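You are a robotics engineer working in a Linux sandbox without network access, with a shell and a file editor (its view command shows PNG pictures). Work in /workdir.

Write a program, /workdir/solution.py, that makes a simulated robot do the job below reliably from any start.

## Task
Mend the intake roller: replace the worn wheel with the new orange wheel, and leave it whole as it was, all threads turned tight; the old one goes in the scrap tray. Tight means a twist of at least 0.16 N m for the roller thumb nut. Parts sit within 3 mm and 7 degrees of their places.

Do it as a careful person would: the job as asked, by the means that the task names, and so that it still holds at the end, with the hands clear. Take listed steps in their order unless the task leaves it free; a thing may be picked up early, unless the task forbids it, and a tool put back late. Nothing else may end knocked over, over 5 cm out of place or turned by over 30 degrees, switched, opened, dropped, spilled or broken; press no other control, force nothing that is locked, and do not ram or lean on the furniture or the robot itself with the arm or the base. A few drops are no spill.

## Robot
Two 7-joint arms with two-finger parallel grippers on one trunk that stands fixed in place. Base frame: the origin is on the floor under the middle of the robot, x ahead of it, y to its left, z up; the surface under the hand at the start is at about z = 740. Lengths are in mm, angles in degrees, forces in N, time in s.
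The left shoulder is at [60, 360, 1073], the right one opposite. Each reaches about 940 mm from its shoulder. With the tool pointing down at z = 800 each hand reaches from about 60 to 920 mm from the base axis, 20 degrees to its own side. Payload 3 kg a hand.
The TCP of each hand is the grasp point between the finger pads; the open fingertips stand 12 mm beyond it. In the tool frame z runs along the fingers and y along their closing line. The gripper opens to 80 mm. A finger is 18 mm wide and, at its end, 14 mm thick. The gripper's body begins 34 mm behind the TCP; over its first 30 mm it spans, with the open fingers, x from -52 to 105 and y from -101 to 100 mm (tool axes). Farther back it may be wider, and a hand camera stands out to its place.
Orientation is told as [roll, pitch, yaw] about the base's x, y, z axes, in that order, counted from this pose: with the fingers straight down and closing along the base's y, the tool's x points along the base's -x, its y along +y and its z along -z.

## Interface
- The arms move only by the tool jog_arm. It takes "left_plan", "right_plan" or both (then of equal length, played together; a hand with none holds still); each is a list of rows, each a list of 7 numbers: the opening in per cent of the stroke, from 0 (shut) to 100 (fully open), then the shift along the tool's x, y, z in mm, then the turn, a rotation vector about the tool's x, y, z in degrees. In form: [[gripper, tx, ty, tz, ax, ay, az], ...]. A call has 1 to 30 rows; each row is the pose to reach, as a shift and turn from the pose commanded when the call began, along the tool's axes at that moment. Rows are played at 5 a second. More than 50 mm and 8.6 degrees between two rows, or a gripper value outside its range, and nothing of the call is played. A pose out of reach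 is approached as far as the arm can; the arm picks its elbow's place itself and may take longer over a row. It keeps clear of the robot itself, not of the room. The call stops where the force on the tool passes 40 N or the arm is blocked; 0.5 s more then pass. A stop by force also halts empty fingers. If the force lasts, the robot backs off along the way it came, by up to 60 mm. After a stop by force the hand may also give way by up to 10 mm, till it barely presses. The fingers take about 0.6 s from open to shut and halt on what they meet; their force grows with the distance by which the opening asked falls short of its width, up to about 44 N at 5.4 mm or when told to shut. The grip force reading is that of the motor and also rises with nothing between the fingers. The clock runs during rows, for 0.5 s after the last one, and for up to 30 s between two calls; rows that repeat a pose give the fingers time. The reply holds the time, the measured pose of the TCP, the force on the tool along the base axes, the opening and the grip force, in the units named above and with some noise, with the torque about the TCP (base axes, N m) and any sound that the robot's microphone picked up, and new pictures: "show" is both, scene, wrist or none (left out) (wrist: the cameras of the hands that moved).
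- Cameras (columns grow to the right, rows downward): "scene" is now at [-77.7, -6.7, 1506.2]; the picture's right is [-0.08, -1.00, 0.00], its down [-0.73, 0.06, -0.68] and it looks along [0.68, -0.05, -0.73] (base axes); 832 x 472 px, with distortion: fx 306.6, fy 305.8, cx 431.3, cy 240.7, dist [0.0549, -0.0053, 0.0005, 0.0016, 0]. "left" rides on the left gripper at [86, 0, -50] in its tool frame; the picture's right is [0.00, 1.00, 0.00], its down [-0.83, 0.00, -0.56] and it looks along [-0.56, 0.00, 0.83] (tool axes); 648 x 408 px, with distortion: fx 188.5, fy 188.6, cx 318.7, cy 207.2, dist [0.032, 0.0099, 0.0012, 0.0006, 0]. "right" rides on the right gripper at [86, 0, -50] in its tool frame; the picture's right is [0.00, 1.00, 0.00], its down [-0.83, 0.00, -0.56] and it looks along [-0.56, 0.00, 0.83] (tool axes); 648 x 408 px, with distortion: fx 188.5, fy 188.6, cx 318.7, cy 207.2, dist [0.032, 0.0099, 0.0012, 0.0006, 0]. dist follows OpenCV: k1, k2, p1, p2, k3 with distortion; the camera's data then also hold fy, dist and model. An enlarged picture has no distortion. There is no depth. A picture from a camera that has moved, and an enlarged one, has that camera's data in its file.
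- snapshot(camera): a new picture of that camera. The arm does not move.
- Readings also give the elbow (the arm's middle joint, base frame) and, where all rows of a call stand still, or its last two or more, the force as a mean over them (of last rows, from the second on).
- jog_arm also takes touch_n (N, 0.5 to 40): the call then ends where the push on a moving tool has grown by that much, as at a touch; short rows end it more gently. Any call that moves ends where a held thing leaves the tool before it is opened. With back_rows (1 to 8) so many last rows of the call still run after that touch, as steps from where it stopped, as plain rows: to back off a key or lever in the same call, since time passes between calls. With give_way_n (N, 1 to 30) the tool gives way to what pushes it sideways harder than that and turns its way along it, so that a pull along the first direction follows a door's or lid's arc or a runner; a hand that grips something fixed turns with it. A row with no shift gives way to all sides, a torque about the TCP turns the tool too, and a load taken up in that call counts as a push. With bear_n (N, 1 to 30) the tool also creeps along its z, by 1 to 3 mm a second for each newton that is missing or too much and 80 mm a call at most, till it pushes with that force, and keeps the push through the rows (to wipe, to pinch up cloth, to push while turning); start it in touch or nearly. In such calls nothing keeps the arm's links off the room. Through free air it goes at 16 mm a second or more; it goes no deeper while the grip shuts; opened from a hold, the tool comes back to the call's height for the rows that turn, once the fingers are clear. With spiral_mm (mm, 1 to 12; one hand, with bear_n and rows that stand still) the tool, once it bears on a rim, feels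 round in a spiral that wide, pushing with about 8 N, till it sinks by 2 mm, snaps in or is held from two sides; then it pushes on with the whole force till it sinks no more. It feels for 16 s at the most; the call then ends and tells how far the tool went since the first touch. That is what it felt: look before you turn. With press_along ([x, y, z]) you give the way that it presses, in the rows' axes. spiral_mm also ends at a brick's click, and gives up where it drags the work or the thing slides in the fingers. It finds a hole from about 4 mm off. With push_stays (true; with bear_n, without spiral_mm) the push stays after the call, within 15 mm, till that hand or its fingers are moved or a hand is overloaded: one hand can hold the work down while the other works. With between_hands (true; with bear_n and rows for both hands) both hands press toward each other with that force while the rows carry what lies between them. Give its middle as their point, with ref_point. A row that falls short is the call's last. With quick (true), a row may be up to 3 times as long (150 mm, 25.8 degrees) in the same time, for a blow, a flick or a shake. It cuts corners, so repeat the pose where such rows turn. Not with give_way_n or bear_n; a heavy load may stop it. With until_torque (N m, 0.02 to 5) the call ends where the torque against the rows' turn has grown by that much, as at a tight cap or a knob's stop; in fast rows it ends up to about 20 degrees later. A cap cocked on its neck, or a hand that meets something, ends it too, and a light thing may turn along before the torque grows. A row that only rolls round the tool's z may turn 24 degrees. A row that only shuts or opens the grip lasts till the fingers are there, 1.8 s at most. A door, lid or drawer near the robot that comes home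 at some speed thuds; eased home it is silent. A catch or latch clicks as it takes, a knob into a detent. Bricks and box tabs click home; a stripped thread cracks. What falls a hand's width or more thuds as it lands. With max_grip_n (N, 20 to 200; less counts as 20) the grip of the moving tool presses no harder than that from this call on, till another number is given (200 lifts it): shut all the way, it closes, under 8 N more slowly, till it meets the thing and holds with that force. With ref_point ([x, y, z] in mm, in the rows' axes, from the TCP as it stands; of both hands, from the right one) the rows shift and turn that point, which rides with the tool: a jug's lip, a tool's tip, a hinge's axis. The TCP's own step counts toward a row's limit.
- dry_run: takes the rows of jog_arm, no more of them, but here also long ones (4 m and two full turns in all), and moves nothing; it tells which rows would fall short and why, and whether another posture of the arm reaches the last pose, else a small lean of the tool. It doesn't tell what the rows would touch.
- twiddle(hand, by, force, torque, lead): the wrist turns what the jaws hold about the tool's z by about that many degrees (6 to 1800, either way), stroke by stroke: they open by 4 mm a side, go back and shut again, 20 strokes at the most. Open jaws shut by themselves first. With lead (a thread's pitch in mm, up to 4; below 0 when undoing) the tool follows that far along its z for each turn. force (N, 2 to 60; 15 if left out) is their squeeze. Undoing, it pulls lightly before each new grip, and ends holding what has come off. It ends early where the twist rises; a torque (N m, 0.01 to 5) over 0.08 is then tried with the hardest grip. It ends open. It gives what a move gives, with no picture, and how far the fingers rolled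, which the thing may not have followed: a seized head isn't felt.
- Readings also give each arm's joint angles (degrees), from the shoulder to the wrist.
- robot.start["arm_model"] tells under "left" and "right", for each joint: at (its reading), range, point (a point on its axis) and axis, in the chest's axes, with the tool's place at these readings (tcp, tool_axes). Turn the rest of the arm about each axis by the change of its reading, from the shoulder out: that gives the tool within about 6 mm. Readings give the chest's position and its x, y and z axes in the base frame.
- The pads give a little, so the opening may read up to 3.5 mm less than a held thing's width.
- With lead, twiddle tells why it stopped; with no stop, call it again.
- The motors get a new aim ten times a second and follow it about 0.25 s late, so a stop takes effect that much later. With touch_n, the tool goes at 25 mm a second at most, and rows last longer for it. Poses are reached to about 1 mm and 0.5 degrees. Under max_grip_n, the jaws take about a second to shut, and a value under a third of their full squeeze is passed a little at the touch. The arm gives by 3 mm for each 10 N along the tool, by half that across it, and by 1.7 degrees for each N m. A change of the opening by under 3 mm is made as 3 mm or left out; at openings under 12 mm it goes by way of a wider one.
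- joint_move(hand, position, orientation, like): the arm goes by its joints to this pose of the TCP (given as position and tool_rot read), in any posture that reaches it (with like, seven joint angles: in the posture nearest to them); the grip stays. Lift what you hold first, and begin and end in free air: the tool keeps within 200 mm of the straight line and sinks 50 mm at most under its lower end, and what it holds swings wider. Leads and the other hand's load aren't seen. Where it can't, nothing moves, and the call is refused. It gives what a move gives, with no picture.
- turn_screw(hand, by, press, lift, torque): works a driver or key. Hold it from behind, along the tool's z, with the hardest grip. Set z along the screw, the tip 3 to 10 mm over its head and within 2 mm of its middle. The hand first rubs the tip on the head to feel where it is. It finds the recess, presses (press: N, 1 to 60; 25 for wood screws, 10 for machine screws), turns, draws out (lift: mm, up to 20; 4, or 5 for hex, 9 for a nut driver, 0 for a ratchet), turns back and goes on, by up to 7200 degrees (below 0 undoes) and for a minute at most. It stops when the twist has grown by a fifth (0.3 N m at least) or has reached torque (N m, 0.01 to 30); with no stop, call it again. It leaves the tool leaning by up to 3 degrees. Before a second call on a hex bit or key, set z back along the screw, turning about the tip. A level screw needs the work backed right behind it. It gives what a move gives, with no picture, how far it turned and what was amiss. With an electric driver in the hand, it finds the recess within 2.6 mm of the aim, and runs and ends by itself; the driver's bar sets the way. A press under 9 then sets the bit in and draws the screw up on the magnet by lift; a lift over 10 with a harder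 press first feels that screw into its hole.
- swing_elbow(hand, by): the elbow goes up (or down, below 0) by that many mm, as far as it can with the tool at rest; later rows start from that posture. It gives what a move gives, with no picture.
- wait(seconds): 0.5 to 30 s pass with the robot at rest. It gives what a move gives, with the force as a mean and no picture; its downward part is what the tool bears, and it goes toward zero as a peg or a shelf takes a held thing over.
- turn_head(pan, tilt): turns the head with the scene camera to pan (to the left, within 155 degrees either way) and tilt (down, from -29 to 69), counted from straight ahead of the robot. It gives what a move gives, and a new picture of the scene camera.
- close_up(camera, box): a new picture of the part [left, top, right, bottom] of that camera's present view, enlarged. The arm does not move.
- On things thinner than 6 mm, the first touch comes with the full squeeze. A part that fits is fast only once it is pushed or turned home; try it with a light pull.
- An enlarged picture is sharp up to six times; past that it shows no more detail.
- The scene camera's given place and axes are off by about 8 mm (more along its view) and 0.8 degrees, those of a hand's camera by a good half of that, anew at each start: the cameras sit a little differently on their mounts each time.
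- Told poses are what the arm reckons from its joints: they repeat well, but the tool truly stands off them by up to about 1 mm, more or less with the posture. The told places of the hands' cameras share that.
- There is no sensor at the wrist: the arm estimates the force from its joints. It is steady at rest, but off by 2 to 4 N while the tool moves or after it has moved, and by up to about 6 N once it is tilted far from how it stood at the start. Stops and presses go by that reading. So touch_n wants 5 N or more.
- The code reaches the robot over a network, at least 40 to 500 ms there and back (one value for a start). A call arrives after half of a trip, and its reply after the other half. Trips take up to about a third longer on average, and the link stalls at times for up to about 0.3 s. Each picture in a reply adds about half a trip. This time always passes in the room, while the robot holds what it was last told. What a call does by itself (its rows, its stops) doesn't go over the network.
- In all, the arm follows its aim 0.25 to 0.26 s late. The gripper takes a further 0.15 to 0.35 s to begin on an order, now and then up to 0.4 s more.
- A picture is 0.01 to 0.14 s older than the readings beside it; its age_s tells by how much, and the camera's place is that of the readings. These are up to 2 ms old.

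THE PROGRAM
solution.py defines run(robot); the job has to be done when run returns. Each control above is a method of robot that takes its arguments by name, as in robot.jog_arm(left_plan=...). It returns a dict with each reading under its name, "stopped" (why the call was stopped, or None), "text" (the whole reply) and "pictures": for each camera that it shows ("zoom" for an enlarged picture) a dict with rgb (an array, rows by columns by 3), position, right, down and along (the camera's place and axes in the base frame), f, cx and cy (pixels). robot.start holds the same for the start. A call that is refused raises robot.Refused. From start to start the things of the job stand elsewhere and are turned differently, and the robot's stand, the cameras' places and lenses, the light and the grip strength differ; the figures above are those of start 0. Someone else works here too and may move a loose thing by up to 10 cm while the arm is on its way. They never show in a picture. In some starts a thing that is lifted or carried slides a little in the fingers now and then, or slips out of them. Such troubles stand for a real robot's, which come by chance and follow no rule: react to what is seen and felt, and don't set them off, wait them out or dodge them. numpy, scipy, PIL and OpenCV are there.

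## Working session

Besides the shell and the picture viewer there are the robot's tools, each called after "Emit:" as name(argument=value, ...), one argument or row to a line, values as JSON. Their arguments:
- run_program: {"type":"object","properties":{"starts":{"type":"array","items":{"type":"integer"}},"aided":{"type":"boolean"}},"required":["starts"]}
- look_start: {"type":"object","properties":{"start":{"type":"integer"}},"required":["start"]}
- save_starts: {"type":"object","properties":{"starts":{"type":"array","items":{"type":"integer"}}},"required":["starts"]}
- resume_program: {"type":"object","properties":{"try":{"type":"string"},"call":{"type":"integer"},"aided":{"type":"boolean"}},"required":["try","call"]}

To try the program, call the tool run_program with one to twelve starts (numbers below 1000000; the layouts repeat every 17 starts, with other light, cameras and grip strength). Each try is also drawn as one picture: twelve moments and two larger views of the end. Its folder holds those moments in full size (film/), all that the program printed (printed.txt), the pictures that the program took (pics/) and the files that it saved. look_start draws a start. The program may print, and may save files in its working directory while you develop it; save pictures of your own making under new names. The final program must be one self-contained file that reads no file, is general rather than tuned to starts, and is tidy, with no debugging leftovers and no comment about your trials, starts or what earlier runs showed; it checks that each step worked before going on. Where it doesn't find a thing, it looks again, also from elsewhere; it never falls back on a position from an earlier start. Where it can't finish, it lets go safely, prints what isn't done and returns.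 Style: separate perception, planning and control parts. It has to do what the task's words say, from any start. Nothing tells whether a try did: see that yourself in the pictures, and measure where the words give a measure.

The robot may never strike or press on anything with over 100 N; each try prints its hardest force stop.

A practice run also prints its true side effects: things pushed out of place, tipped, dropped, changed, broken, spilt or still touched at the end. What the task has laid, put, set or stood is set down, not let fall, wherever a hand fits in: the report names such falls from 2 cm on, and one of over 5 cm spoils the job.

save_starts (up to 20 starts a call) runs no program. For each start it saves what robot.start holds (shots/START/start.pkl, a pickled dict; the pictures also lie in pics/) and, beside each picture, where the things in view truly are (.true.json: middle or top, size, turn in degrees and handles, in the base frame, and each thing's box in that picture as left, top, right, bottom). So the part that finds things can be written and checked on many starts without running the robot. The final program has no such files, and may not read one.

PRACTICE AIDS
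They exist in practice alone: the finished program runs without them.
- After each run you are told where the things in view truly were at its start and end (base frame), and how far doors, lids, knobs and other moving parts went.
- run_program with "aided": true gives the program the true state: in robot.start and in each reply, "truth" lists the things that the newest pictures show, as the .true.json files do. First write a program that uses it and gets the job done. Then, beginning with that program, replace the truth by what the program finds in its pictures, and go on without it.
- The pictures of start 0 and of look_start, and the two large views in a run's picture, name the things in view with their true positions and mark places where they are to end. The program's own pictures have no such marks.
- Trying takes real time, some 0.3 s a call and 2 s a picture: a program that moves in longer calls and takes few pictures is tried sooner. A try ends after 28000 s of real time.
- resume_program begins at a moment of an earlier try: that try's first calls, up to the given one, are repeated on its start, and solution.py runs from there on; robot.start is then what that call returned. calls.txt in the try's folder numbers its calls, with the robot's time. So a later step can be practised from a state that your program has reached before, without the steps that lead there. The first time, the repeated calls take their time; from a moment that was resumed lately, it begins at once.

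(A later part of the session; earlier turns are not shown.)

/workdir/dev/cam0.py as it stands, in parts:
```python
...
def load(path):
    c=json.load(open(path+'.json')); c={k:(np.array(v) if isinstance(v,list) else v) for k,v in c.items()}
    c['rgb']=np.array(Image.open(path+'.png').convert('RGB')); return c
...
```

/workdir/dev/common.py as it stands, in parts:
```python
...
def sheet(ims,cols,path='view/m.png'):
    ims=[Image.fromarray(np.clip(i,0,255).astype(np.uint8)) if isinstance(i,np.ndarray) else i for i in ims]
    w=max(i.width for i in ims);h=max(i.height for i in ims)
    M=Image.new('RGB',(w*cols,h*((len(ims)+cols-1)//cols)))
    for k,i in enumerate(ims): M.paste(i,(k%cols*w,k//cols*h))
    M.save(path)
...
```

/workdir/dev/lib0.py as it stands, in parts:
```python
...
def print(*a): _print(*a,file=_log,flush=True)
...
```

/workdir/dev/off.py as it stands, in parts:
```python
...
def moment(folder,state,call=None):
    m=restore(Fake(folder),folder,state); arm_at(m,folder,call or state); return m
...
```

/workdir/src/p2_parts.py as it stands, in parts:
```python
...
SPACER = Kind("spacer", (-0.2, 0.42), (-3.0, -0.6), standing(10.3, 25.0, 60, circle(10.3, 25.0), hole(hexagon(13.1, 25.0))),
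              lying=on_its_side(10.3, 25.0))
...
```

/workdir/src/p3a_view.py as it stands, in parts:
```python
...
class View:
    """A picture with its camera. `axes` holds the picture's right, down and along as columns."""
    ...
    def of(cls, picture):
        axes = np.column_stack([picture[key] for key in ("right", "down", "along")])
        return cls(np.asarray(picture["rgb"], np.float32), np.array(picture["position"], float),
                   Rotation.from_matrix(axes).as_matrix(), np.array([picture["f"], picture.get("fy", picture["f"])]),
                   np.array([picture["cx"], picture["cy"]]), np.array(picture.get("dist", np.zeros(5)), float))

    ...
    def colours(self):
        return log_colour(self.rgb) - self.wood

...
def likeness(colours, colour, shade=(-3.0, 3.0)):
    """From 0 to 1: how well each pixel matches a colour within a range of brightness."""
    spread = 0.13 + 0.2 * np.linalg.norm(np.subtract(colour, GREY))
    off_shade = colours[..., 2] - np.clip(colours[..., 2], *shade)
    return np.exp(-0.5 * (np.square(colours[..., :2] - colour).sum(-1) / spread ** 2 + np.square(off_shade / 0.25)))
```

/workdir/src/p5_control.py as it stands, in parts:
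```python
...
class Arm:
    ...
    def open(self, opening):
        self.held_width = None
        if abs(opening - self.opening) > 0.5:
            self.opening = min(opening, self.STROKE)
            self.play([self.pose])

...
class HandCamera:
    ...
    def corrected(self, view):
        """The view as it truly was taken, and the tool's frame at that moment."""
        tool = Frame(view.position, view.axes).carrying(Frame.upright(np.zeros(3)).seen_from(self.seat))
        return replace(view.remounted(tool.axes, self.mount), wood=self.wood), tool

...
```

View /workdir/view/m.png

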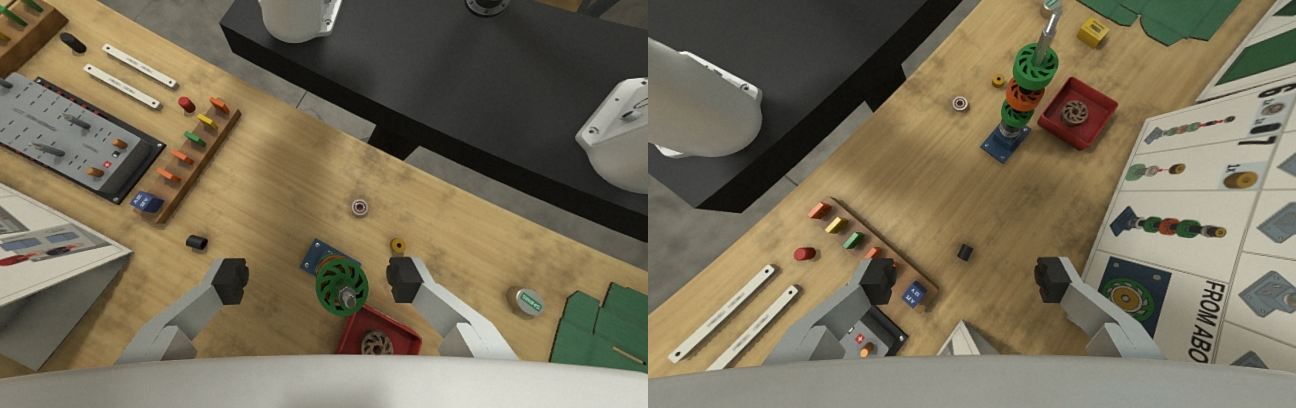

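```bash
cd /workdir && cat >> dev/common.py <<'E'
def pic_of(folder,call):
    """the picture taken by a call"""
    calls=[l.split() for l in open(folder+'/calls.txt') if l[0].isdigit()]
    idx=[int(c[0]) for c in calls if c[3] in('snapshot','close_up','turn_head')]
    ps=sorted(glob.glob(folder+'/pics/*.png'),key=lambda p:int(p.split('/')[-1].split('_')[0])); ps=ps[len(ps)-len(idx):]
    return ps[idx.index(call)]
E
python3 - <<'E'
exec(open('/workdir/dev/common.py').read())
fs=[pic_of('runs/028_start0',c) for c in (404,408)]
print(fs); sheet([Image.open(f).convert('RGB') for f in fs],2)
E
```

```text
['runs/028_start0/pics/451_right.png', 'runs/028_start0/pics/455_right.png']
```

View /workdir/view/m.png

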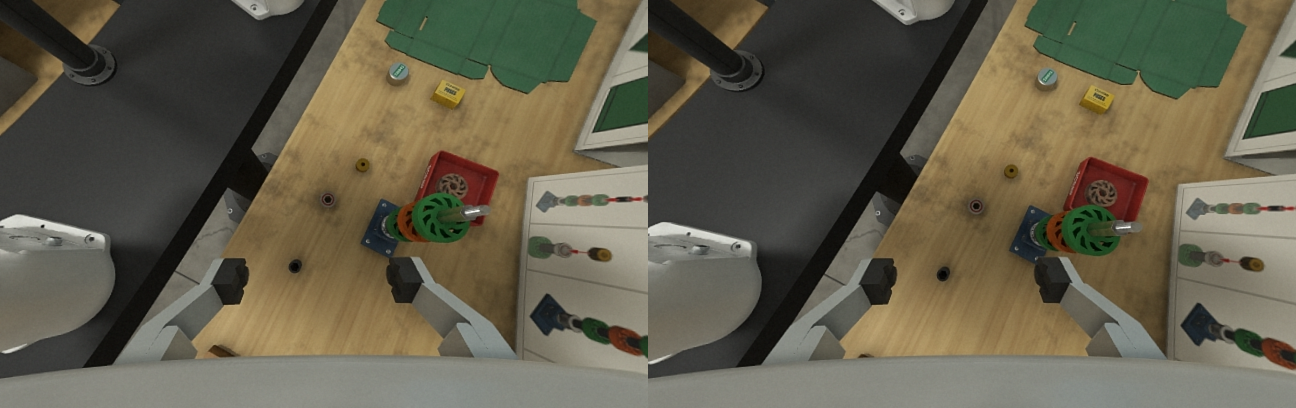

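```bash
cd /workdir && cat >> dev/off.py <<'E'
import json
from PIL import Image
def view_of(path):
    d=json.load(open(path[:-4]+'.json')); d['rgb']=np.asarray(Image.open(path).convert('RGB')); return View.of(d)
E
python3 - <<'E'
exec(open('/workdir/dev/off.py').read())
print(sorted(int(f.split('state')[1][:-4]) for f in glob.glob('runs/028_start0/state*')))
st=max(int(f.split('state')[1][:-4]) for f in glob.glob('runs/028_start0/state*'))
m=moment('runs/028_start0',st,403); o=m.main.observer
v,tool=o.camera.corrected(view_of('runs/028_start0/pics/451_right.png'))
c=v.colours(); np.set_printoptions(precision=2)
for k in range(3): print(c[266,286:305,k])
print(v.rgb[266,290:301].astype(int).tolist(),v.wood)
print(likeness(c,SPACER.colour,SPACER.shade)[266,286:305])
E
```

```text
[0, 32, 35, 44, 120, 135, 137, 152, 167, 182, 205, 227, 280, 333, 558]
[-0.   -0.01 -0.04 -0.05 -0.06 -0.04  0.    0.03  0.    0.02  0.03 -0.03 -0.1  -0.11 -0.06 -0.03 -0.02 -0.    0.  ]
[ 0.03  0.07  0.09  0.11  0.2   0.22  0.16  0.09  0.07  0.16  0.17  0.25  0.29  0.26  0.16  0.09  0.06  0.02 -0.01]
[-0.26 -0.33 -0.57 -1.04 -1.49 -1.96 -2.17 -2.35 -2.53 -2.61 -2.85 -2.68 -1.87 -1.39 -1.16 -0.8  -0.51 -0.42 -0.39]
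[[25, 22, 18], [10, 8, 6], [13, 10, 7], [10, 7, 4], [6, 5, 2], [9, 7, 5], [4, 3, 1], [1, 0, 0], [15, 13, 11], [33, 32, 28], [35, 30, 23]] [ 0.17 -0.4   4.87]
[0.   0.01 0.03 0.05 0.18 0.2  0.07 0.02 0.02 0.06 0.06 0.25 0.5  0.42 0.11 0.03 0.02 0.01 0.  ]
```

```bash
cd /workdir && awk -F'[][]' '$2>=173 && $2<=232' runs/028_start11/log.txt | grep -v 'share 0\.[0-4]' | cut -c1-140 | sed 's/ t=[0-9.]* *//' | head -16; echo ...; awk -F'[][]' '$2>=786' runs/028_start11/log.txt | grep -v 'share 0\.[0-4]' | cut -c1-140 | sed 's/ t=[0-9.]* *//' | head -12; python3 - <<'E'
import re
for l in open('/workdir/runs/028_start11/moves.txt'):
    v=[eval(x) for x in re.findall(r'\[[-\d., ]+\]',l)]; n=int(l.split()[0])
    if 170<n<850 and (v[-5][0]>730 or abs(v[-5][1])>430) and v[-5][2]<1100: print(n,v[-5],v[-4],v[-3])
E
```

```text
[173]NOTE DROP spacer [-150.5   29.4  116.7]
[173]TROUBLE the part slipped out of the hand play <- move <- travel <- lower <- set_down <- take_off
[185]level spacer None
[207]identify spacer 0 [ 477.8 -670.7  753.1] yaw -14.3 lean 0.0 share 0.54 err [-127.2 -640.7 -116.4] tilt 0
...
[787]NOTE unwind  ()
[797]level spacer None
[820]identify spacer 1 [ 591.8 -425.9  750.7] yaw -0.1 lean 0.0 share 0.59 err [ -13.2 -395.9 -121. ] tilt 0
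[821]identify spacer 1 [1233.9 -372.3  732.3] yaw 76.0 lean 0.0 share 0.51 err [ 628.9 -342.3 -139.4] tilt 0
[831]identify spacer 1 [ 952.1 -327.2  746.5] yaw -12.9 lean 0.0 share 0.56 err [ 347.1 -297.2 -125.2] tilt 0
[832]identify spacer 1 [1044.3 -352.8  740.8] yaw 82.5 lean 0.0 share 0.55 err [ 439.3 -322.8 -130.9] tilt 0
[837]identify spacer 1 [ 953.6 -423.6  748.8] yaw -39.5 lean 0.0 share 0.53 err [ 348.6 -393.6 -122.9] tilt 0
[839]identify spacer 1 [ 593.9 -420.8  758.5] yaw -0.1 lean 0.0 share 0.62 err [ -11.1 -390.8 -113.2] tilt 0
[847]identify spacer 0 [776.1 145.1 737.2] yaw 8.4 lean 0.0 share 0.50 err [ 171.1  175.1 -132.3] tilt 0
[851]identify spacer 0 [772.9 137.7 741.7] yaw 7.7 lean 0.0 share 0.73 err [ 167.9  167.7 -127.8] tilt 0
[851]plan right fitting 0/357 inf
[875]plan right viewpoint 0/67 inf
204 [677.5, -432.5, 996.2] [0.2, 44.9, 84.5] [-3.0, -0.7, 0.5]
210 [465.9, -685.7, 995.3] [-0.1, 44.9, 34.2] [-4.0, 1.4, 1.0]
215 [970.0, -429.6, 997.6] [0.0, 45.1, 174.4] [-4.7, -2.6, 5.0]
221 [865.3, -342.2, 994.9] [0.4, 45.3, -155.3] [-0.9, -0.7, 1.9]
360 [773.0, 138.0, 995.8] [-0.1, 44.8, -171.5] [-0.1, -1.5, 2.2]
372 [914.2, -352.6, 995.8] [0.3, 44.9, 139.0] [-0.5, -2.0, 0.9]
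378 [694.6, -667.0, 995.2] [0.1, 45.0, 118.6] [-2.5, -3.2, 1.8]
384 [693.5, -520.8, 995.1] [0.3, 45.2, 128.9] [-3.2, -3.0, 0.8]
390 [861.9, -244.7, 995.5] [0.2, 44.9, 158.8] [-3.1, -2.4, 2.7]
396 [805.0, -218.2, 995.3] [-0.1, 45.2, 158.7] [0.1, -2.2, 0.7]
415 [772.8, 137.4, 996.4] [-0.3, 44.8, -131.2] [-1.4, 1.1, 2.8]
427 [914.0, -350.7, 996.2] [0.0, 45.0, 138.7] [-1.8, -2.7, 1.3]
433 [695.3, -665.3, 995.0] [0.0, 45.2, 118.9] [-2.5, -1.7, 1.3]
439 [890.2, -442.9, 996.7] [-0.4, 45.1, 138.3] [-2.0, -1.5, 0.3]
445 [863.9, -245.1, 995.5] [0.0, 45.2, 158.6] [-1.5, -3.6, 4.2]
451 [806.2, -220.0, 994.8] [-0.2, 45.2, 158.6] [-0.7, -2.8, 2.5]
472 [772.3, 137.5, 995.5] [0.2, 45.2, -141.2] [-1.7, -1.1, 1.4]
484 [912.7, -353.6, 995.9] [-0.3, 45.1, 138.5] [-3.2, -1.3, 2.7]
490 [691.3, -664.3, 994.0] [-0.5, 44.5, 68.3] [-1.9, -0.8, 0.9]
496 [691.7, -517.2, 994.0] [-0.5, 44.7, 68.4] [-1.5, -0.6, 0.5]
502 [860.8, -244.9, 995.8] [0.1, 45.2, 128.9] [-2.0, -2.5, 1.9]
508 [803.2, -220.6, 995.3] [-0.5, 45.0, 118.5] [-2.6, -2.0, 1.5]
529 [773.6, 141.1, 996.5] [0.1, 45.2, -140.9] [1.0, -0.4, 2.3]
541 [875.5, -359.2, 995.6] [-0.3, 44.6, 118.5] [-1.9, -2.0, 2.1]
547 [922.4, -358.7, 996.0] [-0.1, 45.3, 138.5] [-3.0, -3.5, 0.8]
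553 [694.4, -526.2, 994.1] [-0.1, 44.6, 78.8] [-2.8, -2.7, 2.1]
559 [861.5, -244.5, 995.5] [0.2, 45.0, 128.6] [-2.3, -2.3, 1.9]
565 [804.3, -220.1, 995.6] [-0.7, 45.2, 118.4] [-1.8, -3.1, 2.1]
588 [772.6, 136.9, 995.3] [0.2, 44.8, 180.0] [-0.4, -3.1, 2.2]
600 [913.0, -353.6, 995.7] [0.1, 45.1, 140.2] [-2.1, -2.7, 1.3]
606 [695.9, -524.1, 995.9] [0.4, 44.8, 90.4] [-2.0, -1.8, 3.2]
612 [863.9, -247.0, 995.9] [-0.2, 45.0, 139.8] [-3.1, -2.6, 0.9]
618 [937.9, -564.5, 995.0] [0.0, 44.9, 160.0] [-1.4, -3.8, 2.4]
624 [806.8, -219.7, 994.8] [-0.1, 45.1, 149.7] [0.0, -3.5, 2.8]
645 [773.4, 137.2, 996.2] [-0.2, 44.8, -140.0] [0.8, -3.2, 1.7]
657 [913.6, -354.1, 994.8] [0.0, 44.8, 140.1] [-1.7, -1.8, 1.3]
663 [691.9, -666.9, 993.9] [-0.1, 45.0, 120.0] [-0.8, -2.5, 1.4]
669 [861.8, -245.7, 995.1] [-0.3, 44.9, 159.7] [-1.1, -2.9, 2.8]
675 [935.6, -575.2, 994.7] [0.0, 45.0, 149.9] [-0.9, -3.5, 1.7]
681 [807.0, -221.3, 995.0] [0.0, 44.8, 160.0] [-1.3, -2.2, 2.6]
701 [773.0, 137.2, 996.5] [-0.2, 45.2, -140.2] [-1.7, -2.3, 1.7]
713 [916.4, -359.1, 996.8] [-0.3, 45.1, 139.8] [-3.4, -1.7, 2.3]
719 [894.6, -443.5, 995.9] [-0.2, 45.0, 129.9] [-2.2, -1.8, 1.4]
725 [861.5, -246.9, 996.0] [-0.1, 45.3, 139.8] [-0.7, -3.7, 0.7]
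731 [931.7, -413.9, 996.7] [-0.2, 45.2, 139.7] [-1.6, -3.2, 1.7]
737 [804.9, -220.9, 996.9] [-0.7, 45.3, 129.5] [-0.7, -3.2, 0.4]
799 [773.6, 136.4, 995.0] [0.4, 45.1, -179.7] [-0.4, -0.6, 2.6]
817 [864.1, -246.8, 996.3] [0.1, 45.3, 130.1] [-1.9, -3.2, 0.2]
823 [588.5, -431.4, 996.1] [-0.6, 45.0, 59.7] [0.4, -0.9, 0.3]
829 [933.9, -413.2, 997.9] [-0.2, 45.0, 139.7] [-2.4, -3.1, 1.3]
835 [806.3, -218.9, 995.9] [-0.3, 45.3, 129.9] [0.1, -3.3, 1.9]
```

```bash
cd /workdir && ls && wc -l src/* && cat mk.sh && cat dev/cfg.txt && ls runs | tail -20
```

```text
__pycache__
build.sh
dev
log.txt
mk.sh
mont.py
old
pics
runs
shots
solution.py
src
start0
tools_list.py
view
   16 src/p0_head.py
  102 src/p1_geometry.py
  149 src/p2_parts.py
   92 src/p3a_view.py
  122 src/p3b_fit.py
   76 src/p3c_find.py
  468 src/p4_plan.py
  142 src/p5_control.py
  646 src/p6_job.py
 1813 total
#!/bin/bash
cd /workdir; cat src/p0_head.py src/p1_geometry.py src/p2_parts.py src/p3a_view.py src/p3b_fit.py src/p3c_find.py src/p4_plan.py src/p5_control.py src/p6_job.py "$@" > solution.py; python3 -m py_compile solution.py && python3 -m pyflakes solution.py 2>/dev/null | head
dict(drops=3,p=0.09,seed=1)
024_start24
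025_start3
025_start9
026_start1
026_start4
026_start8
026_start9
027_start10
027_start14
027_start15
027_start16
027_start2
027_start7
027_start9
028_start0
028_start11
028_start12
028_start13
028_start5
028_start6
```

```bash
cd /workdir && cat src/p0_head.py src/p1_geometry.py src/p2_parts.py
```

```text
"""Mend the intake roller: strip the shaft down to the worn wheel, swap it, rebuild.

The thumb nut is worked from above. Every other part is held by its rim with the
hand leaning 45 degrees: the shaft then passes between the gripper's body and its
camera, and the same hold still reaches the bench.

Units: mm, degrees, N, N m. Places are in the base frame unless said otherwise.
"""
from contextlib import suppress
from dataclasses import dataclass, replace

import cv2
import numpy as np
from scipy import ndimage, optimize
from scipy.spatial import ConvexHull
from scipy.spatial.transform import Rotation


# ---------------------------------------------------------------- geometry

UP = np.array([0.0, 0.0, 1.0])
FINGERS_DOWN = np.diag([1.0, -1.0, -1.0])


class Trouble(Exception):
    """A step did not work."""


def wrap(angle, period=360.0):
    return (angle + period / 2) % period - period / 2


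def unit(vectors):
    return vectors / (np.linalg.norm(vectors, axis=-1, keepdims=True) + 1e-9)


def direction(heading):
    angle = np.radians(heading)
    return np.stack([np.cos(angle), np.sin(angle), np.zeros_like(angle)], -1)


def level_distance(a, b):
    return np.linalg.norm(a[..., :2] - b[..., :2], axis=-1)


def pose_at(position, heading, tilt, bank=0.0):
    """Poses of the TCP are arrays [x, y, z, heading, tilt, bank], one or many.

    The camera's side of the hand faces `heading`, the fingers lean that way by `tilt`, and
    `bank` slants their closing line. Headings are not wrapped, so they tell the way to turn.
    """
    return np.stack(np.broadcast_arrays(*np.moveaxis(position, -1, 0), heading, tilt, bank), -1).astype(float)


def tool_axes(pose):
    angles = np.stack([pose[..., 3], pose[..., 5], -pose[..., 4]], -1)
    turn = Rotation.from_euler("ZXY", angles.reshape(-1, 3), degrees=True).as_matrix()
    return (turn @ FINGERS_DOWN).reshape(*pose.shape[:-1], 3, 3)


def pose_from(position, axes, near_heading):
    heading, bank, pitch = Rotation.from_matrix(axes @ FINGERS_DOWN).as_euler("ZXY", degrees=True)
    return pose_at(position, near_heading + wrap(heading - near_heading), -pitch, bank)


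def shifted(pose, by=(0.0, 0.0, 0.0), turn=0.0):
    return pose + pose_at(np.asarray(by, float), turn, 0.0)


def at_height(place, z):
    place = np.array(place, float)
    place[..., 2] = z
    return place


def steps_between(start, goal, step, turn=8.0):
    """Evenly spaced poses after `start` up to `goal`; many pairs share one count."""
    way = goal - start
    slant = np.sin(np.radians(max(np.abs(start[..., 5]).max(), np.abs(goal[..., 5]).max())))
    angle = np.sqrt(np.square(way[..., 3:]).sum(-1) + 2 * slant * np.abs(way[..., 3] * way[..., 4])).max()
    count = max(1, int(np.ceil(max(np.linalg.norm(way[..., :3], axis=-1).max() / step, angle / turn))))
    return [start + way * k / count for k in range(1, count + 1)]


@dataclass(frozen=True)
class Frame:
    """An origin and axes. A part's frame is at the middle of its underside, with x toward a corner of its bore."""
    origin: np.ndarray
    axes: np.ndarray

    @classmethod
    def upright(cls, origin, yaw=0.0):
        return cls(np.array(origin, float), Rotation.from_euler("z", yaw, degrees=True).as_matrix())

    @classmethod
    def of_tool(cls, pose):
        return cls(pose[:3], tool_axes(pose))

    @property
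    def yaw(self):
        return float(np.degrees(np.arctan2(self.axes[1, 0] - self.axes[0, 1], self.axes[0, 0] + self.axes[1, 1])))

    @property
    def lean(self):
        return float(np.degrees(np.arccos(np.clip(self.axes[2, 2], -1, 1))))

    def place(self, points):
        return self.origin + points @ self.axes.T

    def moved(self, change):
        """Shifted by change[:3] and turned about its origin by the rotation vector change[3:]."""
        return Frame(self.origin + change[:3], Rotation.from_rotvec(change[3:], degrees=True).as_matrix() @ self.axes)

    def carrying(self, inner):
        return Frame(self.place(inner.origin), self.axes @ inner.axes)

    def seen_from(self, outer):
        return Frame((self.origin - outer.origin) @ outer.axes, outer.axes.T @ self.axes)


# ---------------------------------------------------------------- the parts

def circle(radius, z, count=48):
    """Outlines are arrays of edge points, each with the edge's direction. The part's face lies to its left."""
    angles = np.arange(count) * 360.0 / count
    return np.stack([radius * direction(angles) + z * UP, direction(angles + 90)], 1)


def polygon(radii, angles, z, shares):
    corners = np.reshape(radii, (-1, 1)) * direction(np.asarray(angles, float)) + z * UP
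    sides = np.roll(corners, -1, 0) - corners
    return np.concatenate([np.stack([corners + share * sides, unit(sides)], 1) for share in shares])


def hole(outline):
    return outline * np.array([[1], [-1]])


def mirrored(outline):
    return outline * np.array([[1, -1, 1], [-1, 1, 1]])


def hexagon(across_flats, z):
    return polygon(across_flats / np.sqrt(3), np.arange(6) * 60, z, np.linspace(0.15, 0.85, 8))


def silhouette(solid, eye, count=80):
    """The outline of a convex body, given by points of its surface, as an eye sees it."""
    rays, sight = solid - eye, unit(solid.mean(0) - eye)
    right = unit(np.cross(sight, [1.0, 0.0, 0.1]))
    flat = np.stack([rays @ right, rays @ np.cross(right, sight)], 1) / (rays @ sight)[:, None]
    starts = ConvexHull(flat).vertices
    ends = np.roll(starts, -1)
    length = np.append(0.0, np.linalg.norm(flat[ends] - flat[starts], axis=1).cumsum())
    place = np.interp((np.arange(count) + 0.5) * length[-1] / count, length, np.arange(len(length)))
    side = place.astype(int)
    ways = solid[ends[side]] - solid[starts[side]]
    return np.stack([solid[starts[side]] + (place - side)[:, None] * ways, unit(ways)], 1)


@dataclass(frozen=True, eq=False)
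class Look:
    """How a thing appears from above when it rests one way up: by the edges of its top, or by its silhouette."""
    radius: float
    height: float
    period: float       # it looks the same after this turn; 0 if it is round
    edges: np.ndarray = None
    solid: np.ndarray = None

    def outline(self, frame, eye):
        return self.edges if self.solid is None else silhouette(self.solid, (eye - frame.origin) @ frame.axes)


def standing(radius, height, period, *outlines):
    return Look(radius, height, period, edges=np.concatenate(outlines))


def on_its_side(radius, length):
    """A cylinder that lies along x."""
    ends = np.concatenate([circle(radius, z, 36)[:, 0] for z in (-length / 2, length / 2)])
    return Look(float(np.hypot(radius, length / 2)), 2 * radius, 180, solid=ends[:, [2, 0, 1]] + radius * UP)


@dataclass(frozen=True, eq=False)
class Kind:
    name: str
    colour: tuple           # redness and blueness against the bench's wood
    shade: tuple            # least and most brightness against the wood
    upright: Look
    flipped: Look = None
    lying: Look = None
    tilt: float = 45.0      # how the hand leans to hold it at the shaft

    @property
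    def radius(self):
        return self.upright.radius

    @property
    def height(self):
        return self.upright.height

    @property
    def looks(self):
        return [look for look in (self.upright, self.flipped, self.lying) if look is not None]


WINDOW_PITCH = 40.0     # a wheel has nine windows round its hexagonal bore


def wheel_looks():
    radii, angles = [12.65, 16.7, 21.0, 21.0, 16.7, 12.65], np.array([0.7, 10.7, 21.2, 42.2, 30.0, 18.2])
    windows = [hole(polygon(radii, angles + WINDOW_PITCH * k, 12.7, (0.35, 0.65))) for k in range(9)]
    upright = standing(25.4, 12.7, 120, circle(25.4, 12.7, 72), hole(hexagon(13.1, 12.7)), *windows)
    return upright, replace(upright, edges=mirrored(upright.edges)), on_its_side(25.4, 12.7)


def bearing_looks():
    rings = hole(circle(11.85, 8.8)), circle(8.95, 8.8), hole(hexagon(13.1, 8.8))
    return (standing(15.55, 8.8, 60, circle(15.55, 8.8), *rings),
            standing(15.55, 8.8, 60, circle(14.3, 8.8), *rings), on_its_side(15.0, 8.8))


def nut_looks():
    bore = hole(circle(4.1, 14.0))
    return (standing(12.85, 14.0, 0, circle(12.55, 14.0, 100), bore),
            standing(12.85, 14.0, 0, circle(12.55, 9.5, 100), bore), on_its_side(12.85, 9.5))


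def rounded_box(half_width, corner, height):
    middles = np.sqrt(2) * (half_width - corner) * direction(45.0 + 90.0 * np.arange(4))
    rim = middles[:, None] + corner * direction(90.0 * np.arange(4)[:, None] + 30.0 * np.arange(4))
    return Look(half_width, height, 90, solid=np.concatenate([rim.reshape(-1, 3) + z * UP for z in (0.0, height)]))


BLUE, GREY = (-0.36, 0.42), (-0.17, 0.37)
GREEN_WHEEL = Kind("green wheel", (-0.78, -0.25), (-1.6, 0.5), *wheel_looks())
ORANGE_WHEEL = Kind("orange wheel", (0.53, -0.35), (-1.2, 0.7), *wheel_looks())
WORN_WHEEL = Kind("worn wheel", (0.15, 0.08), (-1.4, 0.3), *wheel_looks())
BEARING = Kind("bearing", (-0.15, 0.33), (-1.0, 1.0), *bearing_looks())
NUT = Kind("thumb nut", (0.1, -0.82), (-1.3, 0.7), *nut_looks(), tilt=0.0)
SPACER = Kind("spacer", (-0.2, 0.42), (-3.0, -0.6), standing(10.3, 25.0, 60, circle(10.3, 25.0), hole(hexagon(13.1, 25.0))),
              lying=on_its_side(10.3, 25.0))
SHAFT_END = Kind("shaft", (-0.15, 0.33), (-1.2, 1.0), standing(7.3, 0.0, 60, hexagon(12.6, 0.0)))
TRAY = Kind("scrap tray", (0.74, 0.26), (-1.5, 0.6), rounded_box(55.0, 7.0, 27.0))

# From the bottom up: each part that is handled, and how high its underside sits above the bench.
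STACK = ((WORN_WHEEL, 117.2), (SPACER, 129.9), (GREEN_WHEEL, 154.9), (SPACER, 167.6), (BEARING, 192.4), (NUT, 203.2))
HEX_TOP, STUD_TOP = 198.5, 216.5
PITCH = 1.25
BENCH_HEIGHT = 740.0    # roughly; it is measured at the roller
TRAY_FLOOR = 4.0


def hand_balls(opening, side=1):
    """The hand as balls [x, y, z, radius] in tool axes: the fingers, the body, and the camera with the wrist.

    The wrist has a handle on one side: `side` is 1 for the left arm and -1 for its mirror image, the right.
    """
    fingers = [(x, way * (opening / 2 + y), z, radius) for way in (-1, 1)
               for x, y, z, radius in ((-3, 7, 5, 8), (3, 7, 5, 8), (0, 8, -9, 11), (0, 17, -24, 12))]
    body = [(x, y, z, 11) for z, half in ((-44, 10), (-67, 15), (-90, 20)) for x in (-half, half) for y in range(-91, 92, 26)]
    rest = [(-41, y, z, 12) for y in (-10, 10) for z in (-52, -68)]
    rest += [(x, y, -60, 19) for x in (80, 92) for y in (-8, 8)] + [(50, 0, -76, 14)]
    rest += [(x, side * y, -128, radius) for y, radius in ((40, 32), (72, 26)) for x in (-14, 14)]
    rest += [(0, -side * y, -104, 16) for y in (65, 90)]
    rest += [(0, 0, -135, 48), (0, 0, -170, 56), (0, 0, -207, 62), (0, 0, -245, 58)]
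    return np.array(fingers, float), np.array(body, float), np.array(rest, float)
```

```bash
cd /workdir && cat src/p3a_view.py src/p3c_find.py
```

```text
# ---------------------------------------------------------------- perception: pictures and colours

@dataclass
class View:
    """A picture with its camera. `axes` holds the picture's right, down and along as columns."""
    rgb: np.ndarray
    position: np.ndarray
    axes: np.ndarray
    focus: np.ndarray
    centre: np.ndarray
    distortion: np.ndarray
    wood: np.ndarray = None     # how this camera renders the bench; colours are told against it

    @classmethod
    def of(cls, picture):
        axes = np.column_stack([picture[key] for key in ("right", "down", "along")])
        return cls(np.asarray(picture["rgb"], np.float32), np.array(picture["position"], float),
                   Rotation.from_matrix(axes).as_matrix(), np.array([picture["f"], picture.get("fy", picture["f"])]),
                   np.array([picture["cx"], picture["cy"]]), np.array(picture.get("dist", np.zeros(5)), float))

    def remounted(self, tool, mount):
        """The view with the camera's seat corrected by a shift (mm) and a turn (degrees) in tool axes."""
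        turn = Rotation.from_rotvec(tool @ mount[3:], degrees=True).as_matrix()
        return replace(self, position=self.position + tool @ mount[:3], axes=turn @ self.axes)

    def project(self, points):
        seen = (points - self.position) @ self.axes
        ahead = seen[..., 2] > 0.3 * np.linalg.norm(seen, axis=-1)
        x, y = np.moveaxis(seen[..., :2] / np.where(ahead, seen[..., 2], 1.0)[..., None], -1, 0)
        k1, k2, p1, p2, k3 = self.distortion
        r2 = x * x + y * y
        gain = 1 + r2 * (k1 + r2 * (k2 + r2 * k3))
        bent = np.stack([x * gain + 2 * p1 * x * y + p2 * (r2 + 2 * x * x),
                         y * gain + 2 * p2 * x * y + p1 * (r2 + 2 * y * y)], -1)
        return np.where(ahead[..., None], bent * self.focus + self.centre, -1e4)

    def shows(self, points):
        pixel = self.project(points)
        return ((pixel >= 0) & (pixel <= np.array(self.rgb.shape[1::-1]) - 1)).all(-1)

    def sample(self, image, points):
        """The values of `image` where a two-dimensional array of points appears; zero outside the picture."""
        return pick(image, self.project(points))

    def pixel_size(self, point):
        return float((point - self.position) @ self.axes[:, 2] / self.focus[0])

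    def colours(self):
        return log_colour(self.rgb) - self.wood

    def box_around(self, point, radius):
        """A box of the picture's own shape that holds a ball of this radius."""
        size = np.array(self.rgb.shape[1::-1], float)
        half = size * min(0.5, radius / self.pixel_size(point) / size[1])
        middle = np.clip(self.project(point), half, size - half)
        return [int(round(v)) for v in (*(middle - half), *(middle + half))]


def pick(image, pixels, interpolation=cv2.INTER_LINEAR):
    return cv2.remap(np.asarray(image, np.float32), pixels.astype(np.float32), None, interpolation)


def level_grid(centre, reach, cell):
    """Points of a level square about `centre`, indexed [x, y]."""
    line = np.arange(-round(reach / cell), round(reach / cell) + 1) * cell
    x, y = np.meshgrid(line, line, indexing="ij")
    return centre + np.stack([x, y, np.zeros_like(x)], -1)


def log_colour(rgb, blur=0.7):
    """Redness, blueness and brightness as logarithms: light and colour cast only shift them."""
    r, g, b = np.moveaxis(np.log(cv2.GaussianBlur(rgb, (0, 0), blur) + 4.0), -1, 0)
    return np.stack([r - g, b - g, (r + g) / 2], -1)


def wood_colour(view):
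    """The commonest warm colour of a wide view, which is the bench's."""
    colour = log_colour(view.rgb).reshape(-1, 3)
    colour = colour[(colour[:, 0] - colour[:, 1] > 0.5) & (colour[:, 0] > 0.0) & (colour[:, 2] > 3.8)]
    mode = np.median(colour, axis=0)
    for reach in (0.2, 0.1, 0.07):
        mode = np.median(colour[np.linalg.norm(colour[:, :2] - mode[:2], axis=1) < reach], axis=0)
    return mode


def likeness(colours, colour, shade=(-3.0, 3.0)):
    """From 0 to 1: how well each pixel matches a colour within a range of brightness."""
    spread = 0.13 + 0.2 * np.linalg.norm(np.subtract(colour, GREY))
    off_shade = colours[..., 2] - np.clip(colours[..., 2], *shade)
    return np.exp(-0.5 * (np.square(colours[..., :2] - colour).sum(-1) / spread ** 2 + np.square(off_shade / 0.25)))


# ---------------------------------------------------------------- perception: finding things

def peaks_of(score, grid, least, apart):
    """The grid points where the score peaks above `least`, best first."""
    tops = (score == ndimage.maximum_filter(score, apart)) & (score > least)
    return list(grid[tops][np.argsort(-score[tops])])


def spot_roller(view, bench_height):
    """Places on the bench where the roller's colours line up one above the other."""
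    colours = view.colours()
    grid = level_grid(np.array([650.0, 0.0, bench_height]), 600.0, 5.0)
    bands = ((BLUE, (-2.0, 0.4), 6, 38), (GREEN_WHEEL.colour, GREEN_WHEEL.shade, 88, 20),
             (GREEN_WHEEL.colour, GREEN_WHEEL.shade, 163, 20), (NUT.colour, NUT.shade, 212, 6))
    score = np.ones(grid.shape[:2])
    for colour, shade, height, half_width in bands:
        match = ndimage.maximum_filter(likeness(colours, colour, shade), 2)
        score *= np.mean([view.sample(match, grid + [0, side * half_width, height]) for side in (-1, 1)], 0)
    return peaks_of(score ** (1 / len(bands)), grid, 0.35, 15)


def hidden_by_hand(view, tool, opening, points):
    """Which points the camera's own hand hides."""
    fingers, body, _ = hand_balls(opening)
    rays = points - view.position
    rays /= np.linalg.norm(rays, axis=-1, keepdims=True)
    hidden = rays @ (tool.axes @ [0.23, 0.0, 0.97]) < 0.0
    for ball in np.concatenate([fingers, body[body[:, 2] > -50]]):
        to_ball = tool.place(ball[:3]) - view.position
        hidden |= rays @ to_ball > np.sqrt(to_ball @ to_ball - (ball[3] + 7.0) ** 2)
    return hidden


def spot_kind(view, kind, grid, visible):
    """Places of a level grid where a patch of the kind's colour and size stands out."""
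    cell = grid[1, 0, 0] - grid[0, 0, 0]
    match = view.sample(likeness(view.colours(), kind.colour, kind.shade), grid) * visible
    reach = np.linalg.norm(level_grid(np.zeros(3), 1.4 * kind.radius + 14, cell), axis=-1)
    inside, around = reach <= kind.radius, (reach > 1.4 * kind.radius + 4) & (reach <= 1.4 * kind.radius + 14)
    kernel = (inside / inside.sum() - around / around.sum()).astype(np.float32)
    score = cv2.filter2D(match, -1, kernel, borderType=cv2.BORDER_CONSTANT)
    return peaks_of(score, grid, 0.18, int(2 * kind.radius / cell))


def bare_wood(view, grid):
    """Which points of a grid on the bench show plain wood."""
    colours = cv2.GaussianBlur(view.colours(), (0, 0), 0.8)
    steps = np.hypot(*np.gradient(colours[..., 2]))
    plain = (np.abs(colours[..., 0]) < 0.1) & (np.abs(colours[..., 1] - 0.01) < 0.19) & (steps < 0.075) & (colours[..., 2] > -1.2)
    return view.sample(plain, grid) > 0.5


def slid_to_height(view, fit, z):
    """The fit's frame, slid along the line of sight till its underside is at a known height."""
    seen = fit.frame.place(fit.look.outline(fit.frame, view.position)[:, 0].mean(0))
    ray = seen - view.position
    return Frame.upright(fit.frame.origin + ray * (z - fit.frame.origin[2]) / ray[2], fit.frame.yaw)


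def slid_to_axis(view, fit, foot):
    """The fit's origin, slid along a slanting line of sight till it is nearest to an upright axis."""
    ray = fit.frame.place(fit.look.height * UP) - view.position
    return fit.frame.origin + ray * ((foot - fit.frame.origin)[:2] @ ray[:2]) / (ray[:2] @ ray[:2])


def sifted_hold(hold, seen, height, eye):
    """How far a held part has shifted and tipped, and its new frame. Small changes that a picture tells poorly are left out."""
    top = hold.place(height * UP)
    shift, sight = seen.place(height * UP) - top, unit(top - eye)
    if abs(shift @ sight) < 5.0:
        shift -= (shift @ sight) * sight
    change = seen.seen_from(hold)
    axes = seen.axes if change.lean >= 5.0 else hold.carrying(Frame.upright(np.zeros(3), change.yaw)).axes
    return float(np.linalg.norm(shift)), change.lean, Frame(top + shift - height * axes[:, 2], axes)
```

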